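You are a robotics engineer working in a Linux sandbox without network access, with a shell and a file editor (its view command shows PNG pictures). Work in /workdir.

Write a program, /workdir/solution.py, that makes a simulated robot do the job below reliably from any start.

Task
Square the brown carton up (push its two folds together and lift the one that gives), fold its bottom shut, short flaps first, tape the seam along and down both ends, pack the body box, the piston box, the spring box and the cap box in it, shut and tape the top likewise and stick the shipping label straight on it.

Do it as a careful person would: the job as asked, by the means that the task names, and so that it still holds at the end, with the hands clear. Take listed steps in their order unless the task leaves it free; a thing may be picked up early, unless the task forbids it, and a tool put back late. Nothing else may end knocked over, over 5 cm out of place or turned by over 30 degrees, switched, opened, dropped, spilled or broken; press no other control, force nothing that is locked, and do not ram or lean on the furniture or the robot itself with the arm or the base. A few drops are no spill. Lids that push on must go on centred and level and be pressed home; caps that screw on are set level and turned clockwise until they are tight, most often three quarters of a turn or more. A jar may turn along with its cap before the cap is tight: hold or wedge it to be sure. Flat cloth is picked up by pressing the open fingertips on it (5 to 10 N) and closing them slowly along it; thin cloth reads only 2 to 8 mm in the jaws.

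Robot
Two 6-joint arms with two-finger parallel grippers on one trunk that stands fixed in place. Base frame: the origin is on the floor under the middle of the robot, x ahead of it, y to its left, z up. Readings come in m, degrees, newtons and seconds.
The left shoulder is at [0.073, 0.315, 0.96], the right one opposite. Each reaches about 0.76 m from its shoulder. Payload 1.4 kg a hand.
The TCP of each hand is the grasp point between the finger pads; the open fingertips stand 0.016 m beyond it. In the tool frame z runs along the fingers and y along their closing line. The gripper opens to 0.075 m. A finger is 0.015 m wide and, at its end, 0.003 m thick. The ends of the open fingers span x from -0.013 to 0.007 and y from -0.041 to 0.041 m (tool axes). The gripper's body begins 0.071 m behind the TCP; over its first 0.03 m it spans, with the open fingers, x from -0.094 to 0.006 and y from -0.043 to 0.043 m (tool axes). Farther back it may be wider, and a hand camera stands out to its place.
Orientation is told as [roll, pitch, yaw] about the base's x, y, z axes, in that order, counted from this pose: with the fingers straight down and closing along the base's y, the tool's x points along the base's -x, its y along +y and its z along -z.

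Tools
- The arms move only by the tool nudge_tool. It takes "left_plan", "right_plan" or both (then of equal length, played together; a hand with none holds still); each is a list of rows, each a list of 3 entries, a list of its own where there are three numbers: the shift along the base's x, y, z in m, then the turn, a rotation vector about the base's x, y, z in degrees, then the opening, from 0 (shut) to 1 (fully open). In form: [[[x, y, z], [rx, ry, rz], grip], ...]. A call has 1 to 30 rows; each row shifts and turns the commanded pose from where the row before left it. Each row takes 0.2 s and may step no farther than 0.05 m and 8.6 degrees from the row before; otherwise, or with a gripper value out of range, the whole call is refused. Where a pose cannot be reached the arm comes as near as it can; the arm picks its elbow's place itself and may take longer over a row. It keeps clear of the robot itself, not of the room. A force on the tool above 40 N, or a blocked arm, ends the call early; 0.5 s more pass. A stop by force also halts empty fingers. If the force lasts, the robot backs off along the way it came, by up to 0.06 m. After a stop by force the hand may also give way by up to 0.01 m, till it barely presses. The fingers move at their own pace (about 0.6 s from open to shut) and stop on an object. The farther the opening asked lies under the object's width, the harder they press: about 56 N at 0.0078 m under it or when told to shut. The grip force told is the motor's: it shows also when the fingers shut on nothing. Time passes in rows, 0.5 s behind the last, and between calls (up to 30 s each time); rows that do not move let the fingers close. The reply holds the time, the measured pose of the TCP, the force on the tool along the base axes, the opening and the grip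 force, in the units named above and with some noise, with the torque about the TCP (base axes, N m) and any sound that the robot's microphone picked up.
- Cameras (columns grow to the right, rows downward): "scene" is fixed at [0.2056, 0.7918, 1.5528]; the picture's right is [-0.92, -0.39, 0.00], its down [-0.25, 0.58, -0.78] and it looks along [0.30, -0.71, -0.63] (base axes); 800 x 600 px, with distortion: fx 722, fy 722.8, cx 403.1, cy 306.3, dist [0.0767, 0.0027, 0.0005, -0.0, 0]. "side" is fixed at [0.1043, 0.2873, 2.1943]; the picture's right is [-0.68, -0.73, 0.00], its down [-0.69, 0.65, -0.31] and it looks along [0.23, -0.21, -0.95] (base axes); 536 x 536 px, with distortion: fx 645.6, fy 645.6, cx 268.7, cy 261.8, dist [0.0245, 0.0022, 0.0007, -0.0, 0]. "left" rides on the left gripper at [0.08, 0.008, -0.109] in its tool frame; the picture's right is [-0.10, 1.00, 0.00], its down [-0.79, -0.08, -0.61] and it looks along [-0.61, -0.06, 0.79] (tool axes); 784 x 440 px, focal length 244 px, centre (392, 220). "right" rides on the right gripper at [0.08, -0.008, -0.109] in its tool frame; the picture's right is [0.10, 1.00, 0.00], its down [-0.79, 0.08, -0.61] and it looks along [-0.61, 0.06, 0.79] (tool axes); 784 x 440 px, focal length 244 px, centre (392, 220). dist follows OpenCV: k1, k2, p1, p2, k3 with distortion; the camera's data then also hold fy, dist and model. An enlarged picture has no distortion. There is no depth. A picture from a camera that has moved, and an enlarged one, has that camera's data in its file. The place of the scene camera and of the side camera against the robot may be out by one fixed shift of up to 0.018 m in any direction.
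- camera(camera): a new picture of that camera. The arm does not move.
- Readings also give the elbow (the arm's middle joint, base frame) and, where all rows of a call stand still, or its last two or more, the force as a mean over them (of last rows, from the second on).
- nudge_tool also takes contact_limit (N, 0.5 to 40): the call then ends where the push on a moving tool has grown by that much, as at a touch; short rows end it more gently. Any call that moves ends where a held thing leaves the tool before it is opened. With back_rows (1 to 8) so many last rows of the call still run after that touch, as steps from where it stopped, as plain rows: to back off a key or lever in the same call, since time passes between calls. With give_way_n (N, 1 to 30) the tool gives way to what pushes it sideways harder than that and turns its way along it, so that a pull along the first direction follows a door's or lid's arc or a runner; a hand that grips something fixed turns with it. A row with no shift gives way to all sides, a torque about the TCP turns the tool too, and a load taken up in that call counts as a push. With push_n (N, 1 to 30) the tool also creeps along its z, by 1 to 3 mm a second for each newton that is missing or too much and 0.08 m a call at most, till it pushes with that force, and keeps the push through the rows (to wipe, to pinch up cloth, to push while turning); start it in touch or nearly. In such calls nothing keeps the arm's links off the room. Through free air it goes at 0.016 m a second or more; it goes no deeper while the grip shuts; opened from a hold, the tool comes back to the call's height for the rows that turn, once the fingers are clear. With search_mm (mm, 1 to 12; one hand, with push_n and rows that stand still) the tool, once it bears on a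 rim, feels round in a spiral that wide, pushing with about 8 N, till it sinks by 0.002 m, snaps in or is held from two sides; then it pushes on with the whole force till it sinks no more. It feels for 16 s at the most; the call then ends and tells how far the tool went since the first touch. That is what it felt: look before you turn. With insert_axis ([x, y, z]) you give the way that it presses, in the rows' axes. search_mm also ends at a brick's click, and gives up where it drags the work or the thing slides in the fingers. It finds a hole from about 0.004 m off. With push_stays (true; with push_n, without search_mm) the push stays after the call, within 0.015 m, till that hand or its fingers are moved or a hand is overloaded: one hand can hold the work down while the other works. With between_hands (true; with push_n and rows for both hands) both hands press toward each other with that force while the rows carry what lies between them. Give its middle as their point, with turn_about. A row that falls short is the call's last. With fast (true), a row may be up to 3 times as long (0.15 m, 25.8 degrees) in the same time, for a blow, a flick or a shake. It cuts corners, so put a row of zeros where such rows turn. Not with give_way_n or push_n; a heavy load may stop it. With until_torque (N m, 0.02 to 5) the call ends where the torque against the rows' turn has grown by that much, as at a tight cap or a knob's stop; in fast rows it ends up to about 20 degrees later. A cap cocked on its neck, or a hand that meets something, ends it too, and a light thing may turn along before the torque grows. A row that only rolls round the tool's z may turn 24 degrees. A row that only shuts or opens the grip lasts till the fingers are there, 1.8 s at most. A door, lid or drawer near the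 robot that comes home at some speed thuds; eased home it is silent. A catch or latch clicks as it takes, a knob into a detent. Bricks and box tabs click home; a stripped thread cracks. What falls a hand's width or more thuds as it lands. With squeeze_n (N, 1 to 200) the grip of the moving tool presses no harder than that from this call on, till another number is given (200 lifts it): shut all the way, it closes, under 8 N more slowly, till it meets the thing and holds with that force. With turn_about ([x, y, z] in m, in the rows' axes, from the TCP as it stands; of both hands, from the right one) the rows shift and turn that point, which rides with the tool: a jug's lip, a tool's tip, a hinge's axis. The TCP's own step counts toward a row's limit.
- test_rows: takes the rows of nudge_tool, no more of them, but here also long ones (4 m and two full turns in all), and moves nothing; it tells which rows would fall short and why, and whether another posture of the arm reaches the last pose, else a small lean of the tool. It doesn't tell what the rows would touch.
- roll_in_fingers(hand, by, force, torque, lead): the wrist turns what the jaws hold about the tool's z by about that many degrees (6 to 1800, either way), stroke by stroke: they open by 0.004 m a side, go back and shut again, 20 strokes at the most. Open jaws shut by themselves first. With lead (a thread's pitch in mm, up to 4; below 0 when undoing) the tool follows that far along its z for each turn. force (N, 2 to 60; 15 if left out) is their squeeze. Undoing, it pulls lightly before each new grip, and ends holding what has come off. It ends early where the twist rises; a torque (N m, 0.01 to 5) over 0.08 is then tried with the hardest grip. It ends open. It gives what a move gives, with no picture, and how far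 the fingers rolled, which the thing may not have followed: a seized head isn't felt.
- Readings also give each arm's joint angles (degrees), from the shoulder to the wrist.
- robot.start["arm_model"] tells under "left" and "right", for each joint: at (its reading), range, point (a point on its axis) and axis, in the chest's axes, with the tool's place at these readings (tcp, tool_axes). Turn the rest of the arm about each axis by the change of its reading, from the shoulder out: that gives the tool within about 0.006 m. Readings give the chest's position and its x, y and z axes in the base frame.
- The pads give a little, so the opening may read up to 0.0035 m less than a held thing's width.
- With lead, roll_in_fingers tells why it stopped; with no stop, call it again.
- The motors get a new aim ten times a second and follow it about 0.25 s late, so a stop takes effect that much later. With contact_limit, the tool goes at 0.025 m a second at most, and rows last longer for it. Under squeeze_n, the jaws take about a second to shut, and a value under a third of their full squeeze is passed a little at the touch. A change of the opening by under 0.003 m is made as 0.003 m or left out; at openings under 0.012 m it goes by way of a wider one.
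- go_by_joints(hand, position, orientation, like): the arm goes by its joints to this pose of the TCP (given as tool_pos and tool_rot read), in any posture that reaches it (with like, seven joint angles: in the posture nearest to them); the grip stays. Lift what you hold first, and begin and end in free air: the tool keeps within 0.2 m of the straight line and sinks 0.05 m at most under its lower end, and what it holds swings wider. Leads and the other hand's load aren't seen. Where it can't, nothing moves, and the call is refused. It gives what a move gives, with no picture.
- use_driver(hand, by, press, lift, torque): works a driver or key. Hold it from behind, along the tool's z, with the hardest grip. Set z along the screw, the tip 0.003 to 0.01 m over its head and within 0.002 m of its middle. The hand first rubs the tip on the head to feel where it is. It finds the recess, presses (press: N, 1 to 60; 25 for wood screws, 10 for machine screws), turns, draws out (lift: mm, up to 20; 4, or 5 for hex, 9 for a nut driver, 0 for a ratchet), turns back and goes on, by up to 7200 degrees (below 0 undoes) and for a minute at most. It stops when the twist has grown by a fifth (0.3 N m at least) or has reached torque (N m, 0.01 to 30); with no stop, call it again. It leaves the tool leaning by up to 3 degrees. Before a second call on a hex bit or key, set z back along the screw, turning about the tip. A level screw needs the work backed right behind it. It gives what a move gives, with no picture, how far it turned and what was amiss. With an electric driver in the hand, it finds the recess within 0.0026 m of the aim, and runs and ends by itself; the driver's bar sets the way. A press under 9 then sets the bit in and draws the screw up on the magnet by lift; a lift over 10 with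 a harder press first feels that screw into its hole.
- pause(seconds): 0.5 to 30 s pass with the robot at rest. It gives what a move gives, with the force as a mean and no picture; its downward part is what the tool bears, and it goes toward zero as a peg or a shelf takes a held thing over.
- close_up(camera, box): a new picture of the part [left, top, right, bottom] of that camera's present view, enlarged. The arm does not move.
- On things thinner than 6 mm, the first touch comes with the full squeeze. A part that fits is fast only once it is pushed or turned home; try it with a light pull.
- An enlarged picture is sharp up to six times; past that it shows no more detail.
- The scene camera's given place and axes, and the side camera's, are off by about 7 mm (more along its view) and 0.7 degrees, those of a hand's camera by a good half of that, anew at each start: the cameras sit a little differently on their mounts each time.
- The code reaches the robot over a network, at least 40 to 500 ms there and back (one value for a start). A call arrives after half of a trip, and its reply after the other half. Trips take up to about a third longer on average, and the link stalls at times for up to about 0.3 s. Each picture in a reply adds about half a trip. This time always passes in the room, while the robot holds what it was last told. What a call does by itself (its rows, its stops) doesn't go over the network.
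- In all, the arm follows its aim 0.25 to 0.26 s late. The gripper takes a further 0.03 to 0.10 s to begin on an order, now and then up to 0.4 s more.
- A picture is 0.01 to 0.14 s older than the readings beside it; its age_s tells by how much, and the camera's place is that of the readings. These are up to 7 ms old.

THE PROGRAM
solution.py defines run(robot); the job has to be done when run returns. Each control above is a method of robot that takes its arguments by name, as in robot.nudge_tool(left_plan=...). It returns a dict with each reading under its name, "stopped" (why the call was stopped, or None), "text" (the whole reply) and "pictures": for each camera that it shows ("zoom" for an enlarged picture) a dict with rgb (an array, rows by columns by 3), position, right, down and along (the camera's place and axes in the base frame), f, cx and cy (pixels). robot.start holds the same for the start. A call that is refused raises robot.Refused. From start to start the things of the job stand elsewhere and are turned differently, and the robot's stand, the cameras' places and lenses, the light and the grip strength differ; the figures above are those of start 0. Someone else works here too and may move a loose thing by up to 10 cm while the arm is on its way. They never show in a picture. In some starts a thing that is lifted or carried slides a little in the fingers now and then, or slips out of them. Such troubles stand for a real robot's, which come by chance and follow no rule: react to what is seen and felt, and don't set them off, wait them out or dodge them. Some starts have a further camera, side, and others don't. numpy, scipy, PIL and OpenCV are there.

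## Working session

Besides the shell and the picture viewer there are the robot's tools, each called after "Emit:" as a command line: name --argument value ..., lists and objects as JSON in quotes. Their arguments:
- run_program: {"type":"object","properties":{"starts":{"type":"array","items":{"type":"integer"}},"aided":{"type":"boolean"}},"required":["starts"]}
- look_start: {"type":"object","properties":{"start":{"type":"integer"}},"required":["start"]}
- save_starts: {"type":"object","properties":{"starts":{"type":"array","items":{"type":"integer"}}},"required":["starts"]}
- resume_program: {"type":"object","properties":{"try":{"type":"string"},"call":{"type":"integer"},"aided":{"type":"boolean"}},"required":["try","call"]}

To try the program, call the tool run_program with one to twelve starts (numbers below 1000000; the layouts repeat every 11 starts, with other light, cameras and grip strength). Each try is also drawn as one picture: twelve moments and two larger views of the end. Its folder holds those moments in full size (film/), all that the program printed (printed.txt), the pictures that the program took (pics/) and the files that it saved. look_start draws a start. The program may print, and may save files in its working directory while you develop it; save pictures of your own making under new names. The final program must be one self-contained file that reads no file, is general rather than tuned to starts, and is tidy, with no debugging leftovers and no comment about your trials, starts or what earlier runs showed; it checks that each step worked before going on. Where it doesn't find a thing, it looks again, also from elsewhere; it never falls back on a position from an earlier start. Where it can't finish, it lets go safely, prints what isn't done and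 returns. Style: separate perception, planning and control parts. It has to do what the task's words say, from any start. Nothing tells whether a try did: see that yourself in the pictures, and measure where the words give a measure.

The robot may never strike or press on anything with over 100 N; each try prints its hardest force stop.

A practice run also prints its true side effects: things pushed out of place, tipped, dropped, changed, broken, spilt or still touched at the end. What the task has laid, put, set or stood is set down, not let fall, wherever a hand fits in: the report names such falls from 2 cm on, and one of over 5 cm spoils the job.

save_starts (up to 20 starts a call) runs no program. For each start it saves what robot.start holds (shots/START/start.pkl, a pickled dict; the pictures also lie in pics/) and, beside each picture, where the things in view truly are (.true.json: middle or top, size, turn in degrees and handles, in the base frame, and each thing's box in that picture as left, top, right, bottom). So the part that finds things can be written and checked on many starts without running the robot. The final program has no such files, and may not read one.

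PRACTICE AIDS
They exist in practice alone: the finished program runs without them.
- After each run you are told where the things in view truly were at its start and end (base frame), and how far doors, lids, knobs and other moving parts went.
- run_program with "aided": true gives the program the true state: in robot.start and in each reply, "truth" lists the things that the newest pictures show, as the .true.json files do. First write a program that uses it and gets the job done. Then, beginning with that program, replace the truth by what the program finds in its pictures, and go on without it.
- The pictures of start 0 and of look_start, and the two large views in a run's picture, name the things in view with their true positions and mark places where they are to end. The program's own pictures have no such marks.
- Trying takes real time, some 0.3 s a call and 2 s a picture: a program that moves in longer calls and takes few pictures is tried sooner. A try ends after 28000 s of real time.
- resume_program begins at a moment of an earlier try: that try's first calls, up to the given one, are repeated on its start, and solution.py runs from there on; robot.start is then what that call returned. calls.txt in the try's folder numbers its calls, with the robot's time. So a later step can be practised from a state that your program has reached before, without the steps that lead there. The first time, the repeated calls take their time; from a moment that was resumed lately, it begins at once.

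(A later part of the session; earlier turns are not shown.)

```bash
cd /workdir; ls; wc -l src/*.py; tail -c 5000 runs/064_start5/log.txt
```

```text
__pycache__
exp
old
pics
runs
shots
solution.py
src
start0
tmp
tools
   217 src/control.py
    89 src/dev.py
   205 src/geom.py
    10 src/keys.py
    49 src/model.py
   750 src/plan.py
   188 src/space.py
   558 src/steps.py
   189 src/vision.py
    70 src/world_dev.py
  2325 total
bend t826 L 573 88 878 e -1 -3 3/-0 -1 -0 F 1 2 0 w0 | R 502 -105 896 e 0 1 -0/-0 0 -0 F -2 -1 -1 w75
        goal 4 fold 6.0 shift -2 strength 0.864 low [0]
451 bend t827 L 573 87 881 e -1 -5 6/-0 -1 0 F 4 5 0 w0 | R 507 -96 896 e 0 -1 1/0 0 -0 F -4 -6 1 w74
        goal 18.0 fold 14.0 shift -1 strength 0.936 low [-1]
452 bend t828 L 574 86 887 e 0 -5 12/-0 -1 -0 F -0 4 1 w0 | R 510 -93 896 e -1 -7 4/-0 0 -0 F -2 -7 3 w74
        goal 26.0 fold 16.0 shift -1 strength 1.116 low [-2]
453 bend t828 L 574 86 884 e -0 -5 8/-0 -1 -0 F 4 8 1 w0 | R 511 -92 896 e -1 -7 5/-1 0 -0 F -6 -10 4 w74
        goal 28.0 fold 16.0 shift -1 strength 1.332 low [-2]
454 bend t829 L 573 86 887 e -1 -6 12/-0 -1 -0 F 2 8 1 w0 | R 512 -90 896 e -0 -5 6/-0 0 -0 F -6 -9 5 w74
        goal 28.0 fold 16.0 shift 0 strength 1.548 low [-3]
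455 bend t830 L 572 85 889 e -2 -7 13/-1 -0 -0 F 4 7 1 w0 | R 512 -89 896 e -0 -4 7/-0 0 -0 F -3 -9 6 w74
        goal 28.0 fold 16.0 shift -1 strength 1.764 low [-3]
456 bend t831 L 571 83 892 e -3 -9 17/-2 -1 -1 F 4 9 2 w0 | R 513 -86 895 e 1 1 7/1 -0 0 F -3 -10 7 w74
        goal 28.0 fold 20.0 shift -3 strength 1.908 low [-4]
457 bend t832 L 570 82 893 e -4 -9 18/-2 -0 -1 F 4 8 2 w0 | R 513 -86 894 e 0 -0 9/1 -0 0 F -5 -11 9 w74
        goal 32.0 fold 22.0 shift -3 strength 2.088 low [-3]
458 bend t832 L 570 82 894 e -4 -9 19/-2 -1 -1 F 5 10 3 w0 | R 514 -85 894 e -0 0 11/1 -0 0 F -5 -13 9 w74
        goal 34.0 fold 22.0 shift -3 strength 2.3 low [-4]
459 bend t833 L 570 81 896 e -4 -11 21/-3 -1 -1 F 4 12 2 w0 | R 513 -84 893 e 0 1 11/1 -0 0 F -8 -13 10 w74
        goal 34.0 fold 22.0 shift -3 strength 2.3 low [-4]
460 bend t834 L 570 81 896 e -4 -11 21/-3 -1 -1 F 4 11 2 w0 | R 514 -83 893 e 1 3 11/1 -1 0 F -7 -13 8 w74
        goal 34.0 fold 22.0 shift -3 strength 2.3 low [-4]
461 bend t835 L 570 80 896 e -4 -11 21/-3 -1 -1 F 4 9 2 w0 | R 514 -83 893 e 1 3 11/1 -1 0 F -6 -12 8 w74
        goal 34.0 fold 22.0 shift -4 strength 2.3 low [-5]
462 bend t836 L 570 80 896 e -4 -11 21/-3 -1 -1 F 3 10 2 w0 | R 514 -83 893 e 1 3 11/1 -1 0 F -4 -11 5 w74
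        goal 34.0 fold 22.0 shift -4 strength 2.3 low [-5]
463 bend t836 L 570 80 896 e -4 -11 21/-3 -1 -1 F 4 9 3 w0 | R 514 -83 893 e 1 3 11/1 -1 0 F -4 -10 5 w74
        goal 34.0 fold 24.0 shift -4 strength 2.3 low [-5]
464 bend t837 L 569 80 897 e -5 -11 22/-2 -1 -1 F 2 9 3 w0 | R 514 -82 892 e 1 3 11/2 -1 0 F -6 -13 10 w74
        goal 36.0 fold 24.0 shift -4 strength 2.3 low [-5]
465 bend t838 L 569 80 897 e -5 -11 22/-3 -1 -1 F 3 8 2 w0 | R 514 -82 892 e 1 3 11/2 -1 1 F -6 -10 7 w74
        goal 36.0 fold 24.0 shift -4 strength 2.3 low [-5]
466 bend t839 L 569 80 897 e -5 -12 22/-3 -1 -1 F 2 8 3 w0 | R 514 -82 892 e 1 4 11/2 -1 1 F -5 -11 7 w74
        goal 36.0 fold 26.0 shift -5 strength 2.3 low [-5]
467 bend t840 L 568 80 898 e -6 -12 23/-3 -0 -1 F 2 9 2 w0 | R 515 -81 892 e 0 3 11/2 -1 1 F -7 -12 9 w74
        goal 38.0 fold 26.0 shift -5 strength 2.3 low [-5]
468 bend t840 L 568 79 899 e -6 -12 23/-3 -0 -1 F 2 7 2 w0 | R 514 -81 892 e 0 4 11/2 -1 1 F -5 -11 7 w74
        goal 38.0 fold 26.0 shift -6 strength 2.3 low [-6]
469 bend t841 L 568 79 899 e -6 -12 23/-3 -0 -2 F 1 8 3 w0 | R 515 -81 892 e 0 4 11/2 -1 1 F -4 -10 7 w74
        goal 38.0 fold 28.0 shift -6 strength 2.3 low [-6]
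470 bend t842 L 566 78 902 e -7 -13 27/-3 0 -2 F 1 7 2 w0 | R 515 -80 891 e 1 4 12/2 -1 1 F -9 -11 10 w74
        goal 40.0 fold 30.0 shift -7 strength 2.3 low [-6]
471 bend t842 L 567 78 900 e -7 -13 25/-3 -0 -2 F 3 9 2 w0 | R 515 -80 891 e 0 4 13/2 -1 1 F -6 -12 10 w74
        goal 42.0 fold 30.0 shift -7 strength 2.3 low [-6]
472 bend t843 L 567 78 900 e -7 -13 25/-3 -0 -2 F 4 7 2 w0 | R 516 -80 891 e 0 5 12/2 -1 1 F -6 -10 8 w74
        goal 42.0 fold 30.0 shift -8 strength 2.3 low [-7]
473 bend t844 L 567 78 900 e -7 -14 25/-3 -0 -2 F 3 7 2 w0 | R 516 -79 891 e 1 5 12/2 -1 1 F -4 -11 9 w74
        goal 42.0 fold 30.0 shift -8 strength 2.3 low [-7]
474 bend t845 L 566 77 900 e -7 -14 25/-3 -0 -2 F 3 7 2 w0 | R 516 -79 890 e 1 6 12/2 -1 1 F -4 -10 9 w74
        goal 42.0 fold 32.0 shift -9 strength 2.3 low [-7]
475 bend t846 L 566 77 900 e -8 -15 25/-3 -0 -2 F 2 7 2 w0 | R 516 -78 889 e 1 6 12/2 -1 1 F -5 -11 10 w74
        goal 44.0 fold 34.0 shift -10 strength 2.3 low [-8]
476 bend t846 L 565 76 901 e -9 -15 25/-3 -0 -2 F 5 7 3 w0 | R 517 -77 889 e 1 7 13/2 -1 1 F -5 -10 10 w74
        goal 46.0 fold 36.0 shift -11 strength 2.3 low [-8]
477 bend t847 L 564 76 901 e -10 -16 25/-4 0 -2 F -0 5 3 w0 | R 517 -76 888 e 1 7 13/2 -1 1 F -5 -10 10 w74
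        goal 48.0 fold 38.0 shift -12 strength 2.3 low [-9]
478 bend t848 L 563 74 902 e -10 -17 26/-3 0 -2 F 1 6 1 w0 | R 518 -75 887 e 1 8 13/3 -1 1 F -5 -10 10 w74
        goal 50.0 fold 40.0 shift -14 strength 2.3 low [-10]
479 bend t849 L 563 74 901 e -10 -17 26/-3 0 -2 F 4 6 3 w0 | R 518 -74 885 e 1 10 13/3 -1 1 F -5 -9 12 w74
        goal 52.0 fold 42.0 shift -14 strength 2.3 low [-10]
!! FAILED a flap does not fold
```

```bash
cd /workdir; cat src/steps.py
```

```text
# ---------------------------------------------------------------------------
# Control: the steps of the job
# ---------------------------------------------------------------------------

GUN_WEIGHT, CARTON_WEIGHT, GOODS_WEIGHT = 3.3, 1.0, 1.0
SPRING_BACK, HOLDS = 56.0, 3


class Packer:
    def __init__(self, arms, world):
        self.arms, self.world = arms, world
        self.stand = self.taping_grasp = None

    def approach(self, grips, **goals):
        """Travel to free poses near the given ones; each goal is a pose and the way to stand off from it."""
        room = self.world.room()
        self.arms.travel(room, **{hand: standing_off(room, hand, *goal, hand_spheres(grips[hand] * FULL_OPENING)) for hand, goal in goals.items()},
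                         grips=grips)

    def withdraw(self, **shifts):
        """Take the hands off the work, each about this way."""
        arms, room = self.arms, self.world.room()
        arms.move(**{hand: standing_off(room, hand, arms.goal[hand][0], shift, arms.shape(hand)) for hand, shift in shifts.items()}, step=0.02)

    # The tape gun

    def take_gun(self, grasp):
        arms, world = self.arms, self.world
        hand = world.gun * grasp
        arms.travel(world.room(), right=hand.shifted(0.075 * Z), grips={'right': GUN_GRIP})
        arms.move(right=hand, step=0.02)
        arms.settle('right', within=0.003)
        arms.set_grip(right=0)
        if not 0.014 < arms.width('right') < 0.03:
            raise Failed('the tape gun is not in the hand')
        self.gun_in_hand = arms.pose('right').inv() * world.gun
        arms.held['right'] = placed(self.gun_in_hand, GUN_SPHERES)
        arms.load['right'] = self.gun_in_hand.p, GUN_WEIGHT
        world.gun = None
        arms.move(right=[arms.pose('right').shifted(0.02 * Z), hand.shifted(0.085 * Z)], step=0.015)

    def put_gun(self, pose):
        arms, world = self.arms, self.world
        hand = pose * self.gun_in_hand.inv()
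        arms.travel(world.room(), right=hand.shifted(0.085 * Z))
        arms.move(right=hand.shifted(0.012 * Z), step=0.02)
        arms.settle('right', within=0.004)
        arms.load['right'] = self.gun_in_hand.p, 0.0
        arms.move(right=hand, step=0.005)
        arms.load['right'] = arms.held['right'] = None
        world.gun = pose
        arms.set_grip(right=GUN_GRIP)
        arms.move(right=hand.shifted(0.075 * Z))

    def turn_gun_round(self):
        """Leave the gun at its stand, where the hand can take it the way round that taping needs."""
        world = self.world
        self.stand, self.taping_grasp = plan_gun_stand(world)
        place, grasp = plan_gun_turn(world, self.taping_grasp)
        self.arms.travel(world.room(), left=REST['left'], grips={'left': 0})
        self.take_gun(grasp)
        self.put_gun(place)
        world.see_gun(self.arms)
        self.take_gun(self.taping_grasp)
        self.put_gun(self.stand)
        world.see_gun(self.arms)

    def put_gun_back(self):
        world = self.world
        place, grasp = plan_gun_turn(world, self.taping_grasp)
        self.arms.travel(world.room(), left=REST['left'])
        world.see_gun(self.arms)
        self.take_gun(self.taping_grasp)
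        self.put_gun(place)
        world.see_gun(self.arms)
        self.take_gun(grasp)
        self.put_gun(world.gun_home)
        world.see_gun(self.arms)

    # Squaring the carton up

    def drag_blank(self, goal):
        arms, world = self.arms, self.world
        plan = Dragging.plan(world, goal)
        arms.travel(world.room(), **{hand: plan.hand(hand, 0, 0.05) for hand in SIDE}, grips={'left': 0, 'right': 0})
        arms.move(**{hand: [plan.hand(hand, 0, 0.005), (plan.hand(hand, 0), -5 * Z)] for hand in SIDE}, step=0.015)
        shares = np.linspace(0, 1, 9)
        ways = {hand: [plan.hand(hand, share) for share in shares] for hand in SIDE}
        arms.move(**{hand: [(b, -5 * Z + 2.2 * (b.p - a.p) / (a.gap(b)[0] + 1e-4)) for a, b in zip(way, way[1:])]
                     for hand, way in ways.items()}, step=0.012)
        here = {hand: arms.pose(hand) for hand in SIDE}
        arms.move(**{hand: [(pose, -3 * Z), pose.shifted(0.05 * Z)] for hand, pose in here.items()})
        world.carton = goal

    def place_blank(self):
        world = self.world
        world.see_carton(self.arms)
        goal = plan_blank(world)
        for _ in range(4):
            distance, angle = (world.carton * Pose(BLANK_MIDDLE)).gap(goal * Pose(BLANK_MIDDLE))
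            log('   blank off', distance, angle)  #DEV
            if distance < 0.009 and angle < 4:
                return
            self.drag_blank(goal)
            world.see_carton(self.arms)

    def lift_fold(self, plan, openings):
        """Lead the right-hand fold along its arc: pushed toward the other fold at first, then round."""
        def force(opening):
            radial = rot(Y, -opening) @ X
            return plan.carton.R @ (min(3.0, 0.5 + opening / 14) * cross(radial, Y) - np.interp(opening, (0, 25, 50, 100), (6, 4.5, 2, 0)) * radial)

        self.arms.point['right'] = OUTER_TIP
        self.arms.move(right=[(plan.fold(opening), force(opening)) for opening in openings], step=0.01)
        self.arms.point['right'] = FINGERTIP

    def pin_blank(self, plan, table):
        """Slide the left fingertips over the lower flap's edge till they meet the upper flap, and press the lower one down."""
        arms, height = self.arms, 0.0068
        for _ in range(3):
            inward = plan.carton.R @ Y
            arms.move([arms.pose('left').shifted(0.016 * Z), plan.pin(-0.012, table + 0.02), plan.pin(-0.012, table + height)], step=0.006)
            arms.settle('left')
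            arms.move(plan.pin(0.007, table + height), step=0.004)
            ledge = arms.feel_down('left', drift=0.8 * inward)[0] - TABLE_Z - table
            log('   ledge', ledge)  #DEV
            if 0.0018 < ledge < 0.0062 or DRY:
                return arms.move(left=(arms.pose('left'), 2 * inward - 15 * Z))
            height += 0.0015 if ledge < 0.004 else -0.0015
            arms.move(left=arms.pose('left').shifted(0.004 * Z - 0.01 * inward))
            self.world.see_carton(arms)
            plan.carton = self.world.carton
        raise Failed('the finger does not find the lower flap')

    def open_blank(self):
        arms, world = self.arms, self.world
        plan, beside = Squaring.plan(world), vec(0.014, 0, 0)
        arms.travel(world.room(), plan.pin(-0.025, 0.06), plan.fold(2, beside + 0.07 * Z), grips={'left': 0, 'right': 1})
        arms.move(plan.pin(-0.025, 0.011), plan.fold(2, beside + 0.012 * Z), step=0.015)
        arms.settle('left', 'right', within=0.003)
        arms.point['right'] = OUTER_TIP
        table, plan.floor = np.subtract(arms.feel_down('left', 'right'), TABLE_Z)
        arms.point['right'] = FINGERTIP
        log('   table', table, plan.floor)  #DEV
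        arms.move(right=(plan.fold(2, beside), -Z))
        self.pin_blank(plan, table)
        world.see_carton(arms)
        plan.carton = world.carton
        arms.move(right=(plan.fold(2), plan.carton.R @ vec(-6, 0, -1.5)), step=0.005)
        if arms.pose('right').gap(plan.fold(2))[0] > 0.02 and not DRY:
            raise Failed('the blank slides away')
        self.lift_fold(plan, np.linspace(2, 30, 6)[1:])
        world.see_carton(arms)
        if world.opening < 8:
            raise Failed('the carton did not open')
        start, last = 30, 138
        for _ in range(3):
            self.lift_fold(plan, np.linspace(start, last, 10)[1:])
            arms.wait(12)
            world.see_carton(arms)  #DEV
            arms.move(right=[plan.fold(opening) for opening in np.linspace(last, 90, 5)[1:]] + [plan.fold(85, (0.025, 0, 0.01))], step=0.02)
            world.see_carton(arms)
            if world.opening > 85:
                break
            start = world.opening - 10
        arms.push(left=-1 * Z)
        arms.move(arms.pose('left').shifted(0.03 * Z).backed(0.04), plan.fold(85, (0.04, 0, 0.05)))
        world.see_carton(arms)

    def square_up(self):
        self.open_blank()

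    # Turning the carton over

    def bring(self, x, y, seam, end):
        """Stand the carton here with this end up, if need be by way of other places."""
        world, goal = self.world, standing_pose(x, y, seam, end)
        kind = FlapCarrying if world.goods else FlapSliding
        anywhere = range(0, 360, 45), [(-0.03, 0.12), (-0.08, 0.08), (-30, 30)]
        plan, mark = kind.plan(world, goal, end)
        if mark < 0.25:
            plan, mark = kind.plan(world, goal, end, *anywhere)
            if mark < 0.15 and not world.standing():
                turn = rot(Z, -42 - heading(-end * world.carton.R[:, 1]))
                handy = Pose(world.carton * BODY_MIDDLE, turn @ world.carton.R) * Pose(-BODY_MIDDLE)
                slide, slide_mark = FlapSliding.plan(world, handy, end, (0,), [(0, 0.08), (-0.05, 0.06), (-8, 10)])
                if slide_mark > mark:
                    self.carry_by_flap(slide)
                    plan, mark = kind.plan(world, goal, end, *anywhere)
            self.carry_by_flap(plan)
            plan, mark = kind.plan(world, goal, end)
        self.carry_by_flap(plan)

    def carry_by_flap(self, plan):
        arms, world, hand = self.arms, self.world, plan.hand_name
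        arms.travel(world.room(), **{OTHER[hand]: REST[OTHER[hand]], hand: plan.hand(0, 0, 0.055)}, grips={hand: FLAP_GRIP})
        arms.move(**{hand: plan.hand(0, 0)}, step=0.015)
        arms.settle(hand, within=0.002)
        arms.set_grip(**{hand: 0})
        log('   flap grip', arms.width(hand))  #DEV
        arms.load[hand] = plan.grasp.inv().p, CARTON_WEIGHT
        arms.move(**{hand: [plan.hand(share) for share in np.linspace(0, 1, 13)]}, step=0.02)
        world.see_carton(arms)  #DEV
        arms.settle(hand, within=0.003)
        arms.load[hand] = None
        arms.move(**{hand: plan.hand(1, -0.001)}, step=0.008)
        world.see_carton(arms)  #DEV
        arms.set_grip(**{hand: FLAP_GRIP})
        arms.move(**{hand: plan.hand(1, 0, 0.05)}, step=0.02)
        world.carton = plan.goal
        self.withdraw(**{hand: -0.025 * plan.hand(1, 0).R[:, 2]})
        world.see_carton(arms)

    def tip_over(self):
        """Lay the carton from its open end on to a short wall."""
        arms, world = self.arms, self.world
        plan, _ = Tipping.plan(world)

        def pinch(stages, squeeze=8.0, **pace):
            hands = [plan.hands(*stage) for stage in stages]
            arms.move([(left, -squeeze * across) for left, _, across in hands], [(right, squeeze * across) for _, right, across in hands], **pace)

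        left, right, across = plan.hands(0)
        self.approach({'left': 1, 'right': 1}, left=(left, 0.015 * Z + 0.025 * across), right=(right, 0.015 * Z - 0.025 * across))
        arms.point = {'left': pad_of(left.R, -across), 'right': pad_of(right.R, across)}
        pinch([(0, 0, 0.008)], 0, step=0.015)
        arms.settle('left', 'right', within=0.002)
        pinch([(0,)], 1.5, step=0.004)
        pinch([(0,)])
        arms.load = {hand: (arms.point[hand], CARTON_WEIGHT / 2) for hand in SIDE}
        for first, last, lift in ((0, 8, 0.0), (8, 30, 0.0), (30, plan.CREST, 0.002), (plan.CREST, 70, 0.002), (70, 90, 0.003)):
            pinch([(tilt, lift) for tilt in np.linspace(first, last, 8)[1:]], step=0.01)
            world.see_carton(arms)  #DEV
            c = plan.body(last) * plan.carton; log('      want', c.p, c.R[:, 0], c.R[:, 1], *[(1000 * ((world.carton * Pose(BODY_MIDDLE)).inv() * arms.tip(h))).round() for h in SIDE])  #DEV
        arms.load = {hand: None for hand in SIDE}
        pinch([(90, -0.005)], step=0.004)
        pinch([(90, -0.003, 0), (90, 0, 0.012)], 0, step=0.008)
        arms.point = {hand: FINGERTIP for hand in SIDE}
        world.carton, across = plan.body(90) * plan.carton, plan.hands(90)[2]
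        self.withdraw(left=0.015 * Z + 0.02 * across, right=0.015 * Z - 0.02 * across)
        world.see_carton(arms)

    # Folding

    def reach_flaps(self, plan, **radii):
        arms = self.arms
        starts = {hand: plan.hand(hand, 0, 0.008, radii.get(hand)) for hand in SIDE}
        self.approach({hand: opening / FULL_OPENING for hand, opening in plan.OPENINGS.items()}, **{hand: (pose, 0.02 * plan.rim.R @ plan.way(hand)) for hand, pose in starts.items()})
        arms.move(**starts, step=0.012)
        arms.settle('left', 'right', within=0.003)

    def bend(self, plan, hands, steady=None, fold=-8):
        """Fold the flaps of these hands, always aiming a little beyond where they have got to.
        `steady` holds the pose and the force of the other hand if that stays; it takes up the push."""
        arms = self.arms
        shift, strength, axis, higher = np.zeros(3), 0.9, plan.rim.R @ plan.AXIS, dict.fromkeys(hands, 0.0)
        for _ in range(30):
            goal = min(fold + 12, plan.last)
            keys = {hand: (plan.hand(hand, goal, 0, plan.radius(goal) + higher[hand]).shifted(shift),
                           strength * np.clip(goal / 20, 0, 1) * plan.push(hand, (fold + goal) / 2)) for hand in hands}
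            if steady:
                keys[OTHER[hands[0]]] = steady[0], steady[1] - axis * (axis @ keys[hands[0]][1])
            if not arms.move(**keys, hold=0):
                break
            if steady:
                shift = axis * (axis @ (arms.touch(OTHER[hands[0]]) - steady[0] * FINGERTIP))
            reached = {hand: plan.reached(hand, arms.touch(hand) - shift) for hand in hands}
            higher = {hand: np.clip(0.8 * higher[hand] + 0.6 * reached[hand][1], -0.008, 0.012) for hand in hands}
            fold = np.mean([reached[hand][0] for hand in hands])
            strength = np.clip(strength + 0.018 * (goal - fold), 0.5, 2.3)
            log('        goal', goal, 'fold', fold, 'shift', round(1000 * (shift @ axis)), 'strength', strength, 'low', [round(1000 * r[1]) for r in reached.values()])  #DEV
            if fold > goal + 15 and not DRY:
                raise Failed('the fingers miss the flap')
            if fold > plan.last - 5:
                return
        raise Failed('a flap does not fold')

    def fold_short_flaps(self):
        arms, world = self.arms, self.world
        last = 143 if rim_of(world.carton)[1] < 0 else 133
        plan, _ = ShortFolding.plan(world, last)
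        self.reach_flaps(plan)
        self.bend(plan, list(SIDE))
        for k in range(HOLDS):
            if k:
                self.bend(plan, list(SIDE), fold=78)
            arms.wait(3)
            arms.move(*([plan.hand(hand, fold) for fold in np.linspace(last, 68, 5)[1:]] for hand in SIDE), step=0.006)
            world.see_carton(arms)  #DEV
        world.flaps.update({upper_flap(world.carton, way): last - SPRING_BACK for way in (X, -X)})
        self.withdraw(left=0.02 * Z, right=0.02 * Z)
        world.see_carton(arms)

    def fold_long_flaps(self):
        arms, world = self.arms, self.world
        plan, _ = LongFolding.plan(world, 90)
        self.reach_flaps(plan, left=plan.BRACE)
        self.bend(plan, ['right'], (plan.hand('left', 8, 0, plan.BRACE), NO_FORCE))
        inward = -plan.rim.R @ plan.way('right')
        arms.push(left=NO_FORCE, right=-8 * Z)
        hook = arms.pose('right')
        hook = hook.shifted((FULL_OPENING - plan.HOOK) / 2 * np.sign(hook.R[:, 1] @ inward) * hook.R[:, 1])
        arms.move((arms.pose('left'), -4 * inward), (hook, 4 * inward - 8 * Z), {'right': plan.HOOK / FULL_OPENING}, step=0.005)
        world.see_carton(arms)  #DEV
        arms.move(arms.pose('left').shifted(0.006 * inward), (arms.pose('right'), -9 * Z), step=0.012)
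        world.see_carton(arms)
        plan.rim = rim_of(world.carton)[0]
        arms.move(plan.hand('left', 0, 0.006), step=0.012)
        self.bend(plan, ['left'], (arms.pose('right'), -9 * Z))
        arms.push(left=-9 * Z, right=-9 * Z)
        world.see_carton(arms)
        plan.rim = rim_of(world.carton)[0]
        arms.wait(12)
        arms.move(left=[plan.hand('left', fold, 0.004) for fold in (70, 50, 30)], step=0.015)
        world.flaps.update({upper_flap(world.carton, plan.way(hand)): fold for hand, fold in (('left', 45), ('right', 90))})
        world.see_carton(arms)
        self.withdraw(left=plan.rim.R @ (0.02 * plan.way('left') + 0.015 * Z))
        arms.travel(world.room(), left=plan.seam_hand(40, 0.012)[0].shifted(0.015 * Z), grips={'left': SEAM_OPENING / FULL_OPENING})
        extra = {}
        for fold in np.linspace(40, 90, 6):
            pose, push = plan.seam_hand(fold)
            arms.steer({'left': (pose, 6.0 * push * max(0, fold - 52) / 38)}, extra, 4.0)
        world.see_carton(arms)  #DEV
        self.seam_hold = plan.seam_hand(90)[0]
        arms.move(left=(self.seam_hold, -15 * Z))
        world.flaps.update({upper_flap(world.carton, way): 90 for way in (Y, -Y)})
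        arms.push(right=NO_FORCE)
        arms.move(right=arms.pose('right').shifted(0.008 * Z - 0.012 * inward))
        self.withdraw(right=0.035 * Z - 0.02 * inward)
        world.see_carton(arms)

    # Packing

    def take_goods(self, name, grasp):
        arms, world = self.arms, self.world
        hand = world.goods[name] * grasp
        arms.travel(world.room(), left=hand.shifted(0.05 * Z), grips={'left': GOODS_WIDE / FULL_OPENING})
        arms.move(left=hand, step=0.015)
        arms.settle('left', within=0.002)
        arms.move(grips={'left': 0}, hold=5, squeeze_n=40)
        if not 0.04 < arms.width('left') < 0.054 and not DRY:
            raise Failed('the %s is not in the hand' % name)
        del world.goods[name]
        arms.held['left'], arms.load['left'] = placed(grasp.inv(), GOODS_SPHERES), (grasp.inv().p, GOODS_WEIGHT)
        arms.move(left=hand.shifted(0.055 * Z), step=0.015)

    def leave_goods(self, hand, sink, opening):
        """From this pose, lower the held box on to what is under it and let go."""
        arms = self.arms
        arms.settle('left', within=0.002)
        arms.held['left'] = arms.load['left'] = None
        arms.move(left=hand.shifted(-sink * Z), step=0.005)
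        arms.move(grips={'left': opening / FULL_OPENING}, hold=2, squeeze_n=200)

    def pack(self, name, quarter):
        arms, world = self.arms, self.world
        plan, _ = Packing.plan(world, name, quarter)
        facing, mark = plan_goods_grasp(world, name, plan.hold)
        if mark < 0.2:
            place, grasp = plan_goods_turn(world, name, plan.hold)
            self.take_goods(name, grasp)
            arms.move(left=[(place * grasp).shifted(lift * Z) for lift in (0.055, 0.008)], step=0.02)
            self.leave_goods(arms.goal['left'][0], 0.009, GOODS_WIDE)
            arms.move(left=(place * grasp).shifted(0.05 * Z))
            world.goods[name] = place
            world.see_goods(arms)
            facing, mark = plan_goods_grasp(world, name, plan.hold)
        self.take_goods(name, goods_grasp(facing, *plan.hold))
        way = [plan.box(share) * plan.grasp for share in np.linspace(0, 1, 7)]
        arms.travel(world.room(), left=way[0].shifted(0.01 * Z))
        arms.move(left=way[:2], step=0.015)
        arms.settle('left', within=0.002)
        arms.move(left=way[2:], step=0.012)
        zoom(arms, 'side', world.carton * BODY_MIDDLE + 0.07 * Z, 0.17, 'z%03d' % _N[0])  #DEV
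        self.leave_goods(way[-1], plan.HOVER + 0.002, GOODS_NARROW)
        world.goods[name] = plan.rest
        arms.move(left=way[:0:-1], step=0.02)
        log('      want', plan.rest.p)  #DEV
        world.see_goods(arms)
        world.see_carton(arms)

    def pack_all(self):
        self.arms.travel(self.world.room(), right=REST['right'])
        names = sorted(GOODS, key=lambda name: np.linalg.norm(self.world.goods[name].p - arm_base('left')))
        for name, quarter in zip(names, itertools.product((1, -1), repeat=2)):
            self.pack(name, quarter)
        self.world.goods = {}

    # Taping

    def roll(self, plan, *stations, step=0.006, **keys):
        """Lead the roller through stations (place, height, force in the rim's axes). Gives its miss at the last one."""
        way = [(plan.hand(place, height), plan.rim.R @ force) for place, height, force in stations]
        if not self.arms.move(right=way, step=step, **keys):
            raise Failed('the tape gun was stopped')
        place = plan.rim.inv() * self.arms.tip('right')
        miss = place - plan.shift - (stations[-1][0], 0, stations[-1][1])
        plan.shift[1] = np.clip(plan.shift[1] - 0.6 * place[1], -0.01, 0.01)
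        log('        roller', 1000 * place, 'shift', 1000 * plan.shift)  #DEV
        if np.linalg.norm(miss) > 0.02 and not DRY:
            raise Failed('the roller has left its way')
        return miss

    def tape_far_end(self, plan):
        """Roll the tape up the far end and on to the top. The roller takes the corner lightly, or it would jump."""
        arms, wall, top, foot = self.arms, -plan.END, plan.TOP, -plan.DROP
        arms.travel(self.world.room(), right=plan.hand(wall - 0.025, foot + 0.03))
        arms.move(right=plan.hand(wall - 0.012, foot), step=0.015)
        arms.settle('right', within=0.002)
        hold, force = arms.goal['left']
        self.roll(plan, (wall, foot, 2 * X))
        arms.heard('rip')
        for press in (4.5, 6.0):
            plan.shift[0] += self.roll(plan, (wall, foot, press * X), (wall, -0.015, press * X), left=(hold, force - 2 * plan.rim.R[:, 0]))[0]
            if arms.heard('rip') or DRY:
                break
            self.roll(plan, (wall, foot, X))
        else:
            raise Failed('the tape does not take')
        self.roll(plan, (wall, -0.015, 1.5 * X), left=(hold, force))
        self.roll(plan, (wall - 0.002, -0.003, NO_FORCE), (wall, top + 0.003, NO_FORCE), (wall + 0.01, top + 0.008, NO_FORCE), (wall + 0.022, top + 0.006, NO_FORCE))
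        arms.settle('right', within=0.002)
        if self.roll(plan, (wall + 0.024, top, -2.5 * Z))[0] < -0.008:
            raise Failed('the roller is not on the top')
        plan.shift[2] += self.roll(plan, (wall + 0.027, top, -5 * Z), (-0.05, top, -6.5 * Z))[2]

    def tape_near_end(self, plan):
        """Take the roller round the near corner, roll the tape down that end and tip the blade into it."""
        arms, wall, top, foot = self.arms, plan.END, plan.TOP, -plan.DROP
        hold, force = arms.goal['left']
        plan.shift[2] += self.roll(plan, (wall - 0.024, top, -Z))[2]
        self.roll(plan, (wall - 0.01, top + 0.004, -0.5 * Z), (wall + 0.004, top, NO_FORCE), (wall + 0.009, -0.004, NO_FORCE), (wall + 0.009, -0.022, NO_FORCE))
        arms.settle('right', within=0.002)
        plan.shift[0] += self.roll(plan, (wall, -0.022, -2 * X))[0]
        self.roll(plan, (wall, -0.023, -4.5 * X), (wall, -0.04, -4.5 * X), left=(hold, force + 2 * plan.rim.R[:, 0]))
        self.roll(plan, (wall, foot, -4.5 * X))
        self.watch()  #DEV
        arms.heard('snap')
        for tilt in (46, 40, 34, 28):
            arms.move(right=(plan.hand(wall + 0.0004 * (46 - tilt), foot, tilt), -4.5 * plan.rim.R[:, 0]), turn=3)
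            log('        tilt', tilt, 1000 * (plan.rim.inv() * arms.tip('right')))  #DEV
            if arms.heard('snap') or DRY:
                break
        else:
            raise Failed('the tape is not cut')
        arms.push(left=force, right=NO_FORCE)
        arms.move(right=[plan.hand(wall + 0.03, foot, tilt), plan.hand(wall + 0.035, top + 0.025, tilt)], step=0.015)

    def tape_seam(self):
        arms, world = self.arms, self.world
        self.take_gun(self.taping_grasp)
        plan, _ = Taping.plan(world, self.gun_in_hand.inv(), self.seam_hold)
        arms.point['right'] = self.gun_in_hand * ROLLER
        self.tape_far_end(plan)
        arms.push(left=-2 * Z)
        lifted = arms.pose('left').shifted(0.03 * Z)
        arms.move(left=[lifted, plan.steady.shifted(0.03 * Z), plan.steady.shifted(0.004 * Z), (plan.steady, -14 * Z)], grips={'left': 0}, step=0.02)
        for place, press in ((0.0, 6.5), (0.05, 6.0), (plan.END - 0.024, 5.0)):
            self.roll(plan, (place, plan.TOP, -press * Z))
        self.tape_near_end(plan)
        arms.point['right'] = FINGERTIP
        arms.push(left=-1 * Z)
        arms.move(left=arms.pose('left').shifted(0.05 * Z))
        self.put_gun(self.stand)
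        self.watch()  #DEV

    # The label

    def take_label(self, plan):
        arms, gap = self.arms, plan.GAP
        arms.travel(self.world.room(), REST['left'], plan.taking(-0.025, 0.02, gap), {'left': 0, 'right': gap / FULL_OPENING})
        arms.move(right=[plan.taking(-0.02, -0.005, gap), plan.taking(0, -0.007, gap)], step=0.008)
        arms.settle('right')
        tab = [plan.TAB * (Y - rot(X, -slope) @ Y)[1:] for slope in (0.4 * plan.pitches[0], 0.8 * plan.pitches[0], plan.pitches[0])]
        arms.move(right=[plan.taking(*place, gap) for place in tab[:2]], step=0.004)
        self.look_label()  #DEV
        arms.move(right=plan.taking(*tab[2]), grips={'right': 0}, step=0.005, hold=3)
        self.look_label()  #DEV
        arms.move(right=[plan.taking(0.015, 0.07), plan.taking(0.02, 0.11)], step=0.008)
        arms.held['right'] = np.array([(x, 0, z, 0.02) for x in (-0.02, 0.02) for z in (0.04, 0.07, 0.1)])

    def lay_label(self, plan):
        arms, hanging = self.arms, plan.pitches[1] + 14
        arms.travel(self.world.room(), right=plan.laying(hanging, 0.04))
        arms.move(right=plan.laying(hanging, 0.012), step=0.01)
        arms.settle('right')
        self.look_label()  #DEV
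        arms.held['right'] = None
        arms.move(right=[plan.laying(slope) for slope in np.linspace(hanging, 0, 6)], step=0.004)
        self.look_label()  #DEV
        arms.travel(self.world.room(), left=plan.rub(-0.03, plan.PIN + 0.015, 0.03))
        arms.move(left=[plan.rub(0, plan.PIN, 0.012), plan.rub(0, plan.PIN, 0.003), (plan.rub(0, plan.PIN), -6 * Z)], step=0.008, hold=3)
        self.look_label()  #DEV
        freed = plan.laying(0, 0, 0.014)
        arms.move(right=freed, grips={'right': 0.014 / FULL_OPENING}, hold=3)
        arms.move(right=freed.shifted(plan.goal.R @ vec(0, -0.035, -0.004)), step=0.003)
        self.look_label()  #DEV
        arms.move(right=arms.goal['right'][0].shifted(plan.goal.R @ vec(0.03, -0.01, 0.015)))
        arms.travel(self.world.room(), right=REST['right'])
        self.look_label()  #DEV

    def press_label(self, plan):
        """Press the label on spot by spot; rubbing would drag the carton along."""
        arms = self.arms
        arms.push(left=NO_FORCE)
        arms.move(left=arms.pose('left').shifted(0.01 * Z))
        for side in (1, -1):
            spots = [(0.02 * side, side * y) for y in np.linspace(0.0475, -0.0475, 6)]
            for spot in spots:
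                arms.move(left=[plan.rub(*spot, 0.008), plan.rub(*spot), (plan.rub(*spot), -5 * Z), (plan.rub(*spot), -5 * Z), plan.rub(*spot, 0.008)], step=0.012)
        self.withdraw(left=0.04 * Z)
        self.look_label()  #DEV

    def stick_label(self):
        plan = Labelling.plan(self.world, rim_of(self.world.carton)[0].shifted(CARD * Z))
        log('   label goal', plan.goal.p, heading(plan.goal.R[:, 0]))  #DEV
        self.take_label(plan)
        self.lay_label(plan)
        self.press_label(plan)

    # The whole job

    def shut_end(self, end):
        self.fold_short_flaps()
        self.mark('short%d' % end)  #DEV
        self.bring(*Taping.place(self.world, self.taping_grasp, end))
        self.mark('turned%d' % end)  #DEV
        self.fold_long_flaps()
        self.mark('long%d' % end)  #DEV
        self.tape_seam()

    def stand_up(self):
        self.bring(*work_place(self.world, -1))

    def turn_over(self):
        self.tip_over()
        self.mark('over')  #DEV
        self.bring(*work_place(self.world, 1))

    def steps(self):
        return [('gun', self.turn_gun_round), ('blank', self.place_blank), ('square', self.square_up), ('up', self.stand_up),
                ('bottom', lambda: self.shut_end(-1)), ('placed', self.turn_over), ('packed', self.pack_all), ('top', lambda: self.shut_end(1)),
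                ('label', self.stick_label), ('home', self.put_gun_back), ('rest', lambda: self.arms.travel(self.world.room(), **REST))]

    def mark(self, name):  #DEV
        CP[0](name)  #DEV

    def look_label(self):  #DEV
        self.arms.picture('side'); t = T['shipping label']; log('   label', t.get('centre'), t.get('yaw'), t.get('tilt'), t.get('foot_top_z'))  #DEV
        zoom(self.arms, 'scene', np.array(t['centre']), 0.1, 'z%03d' % _N[0])  #DEV

    def watch(self, name=None):  #DEV
        arms = self.arms; self.world.see_carton(arms); t = T.get('red tape gun', {'centre': Z}); g = arms.pose('right') * self.gun_in_hand  #DEV
        log('      gun true-FK', np.subtract(t['centre'], g.p), 'roller in rim', rim_of(self.world.carton)[0].inv() * (g * ROLLER), [k for k in T if 'tape' in k])  #DEV
        zoom(arms, 'scene', self.world.carton * BODY_MIDDLE + 0.07 * Z, 0.17, 'z%03d' % _N[0])  #DEV
```

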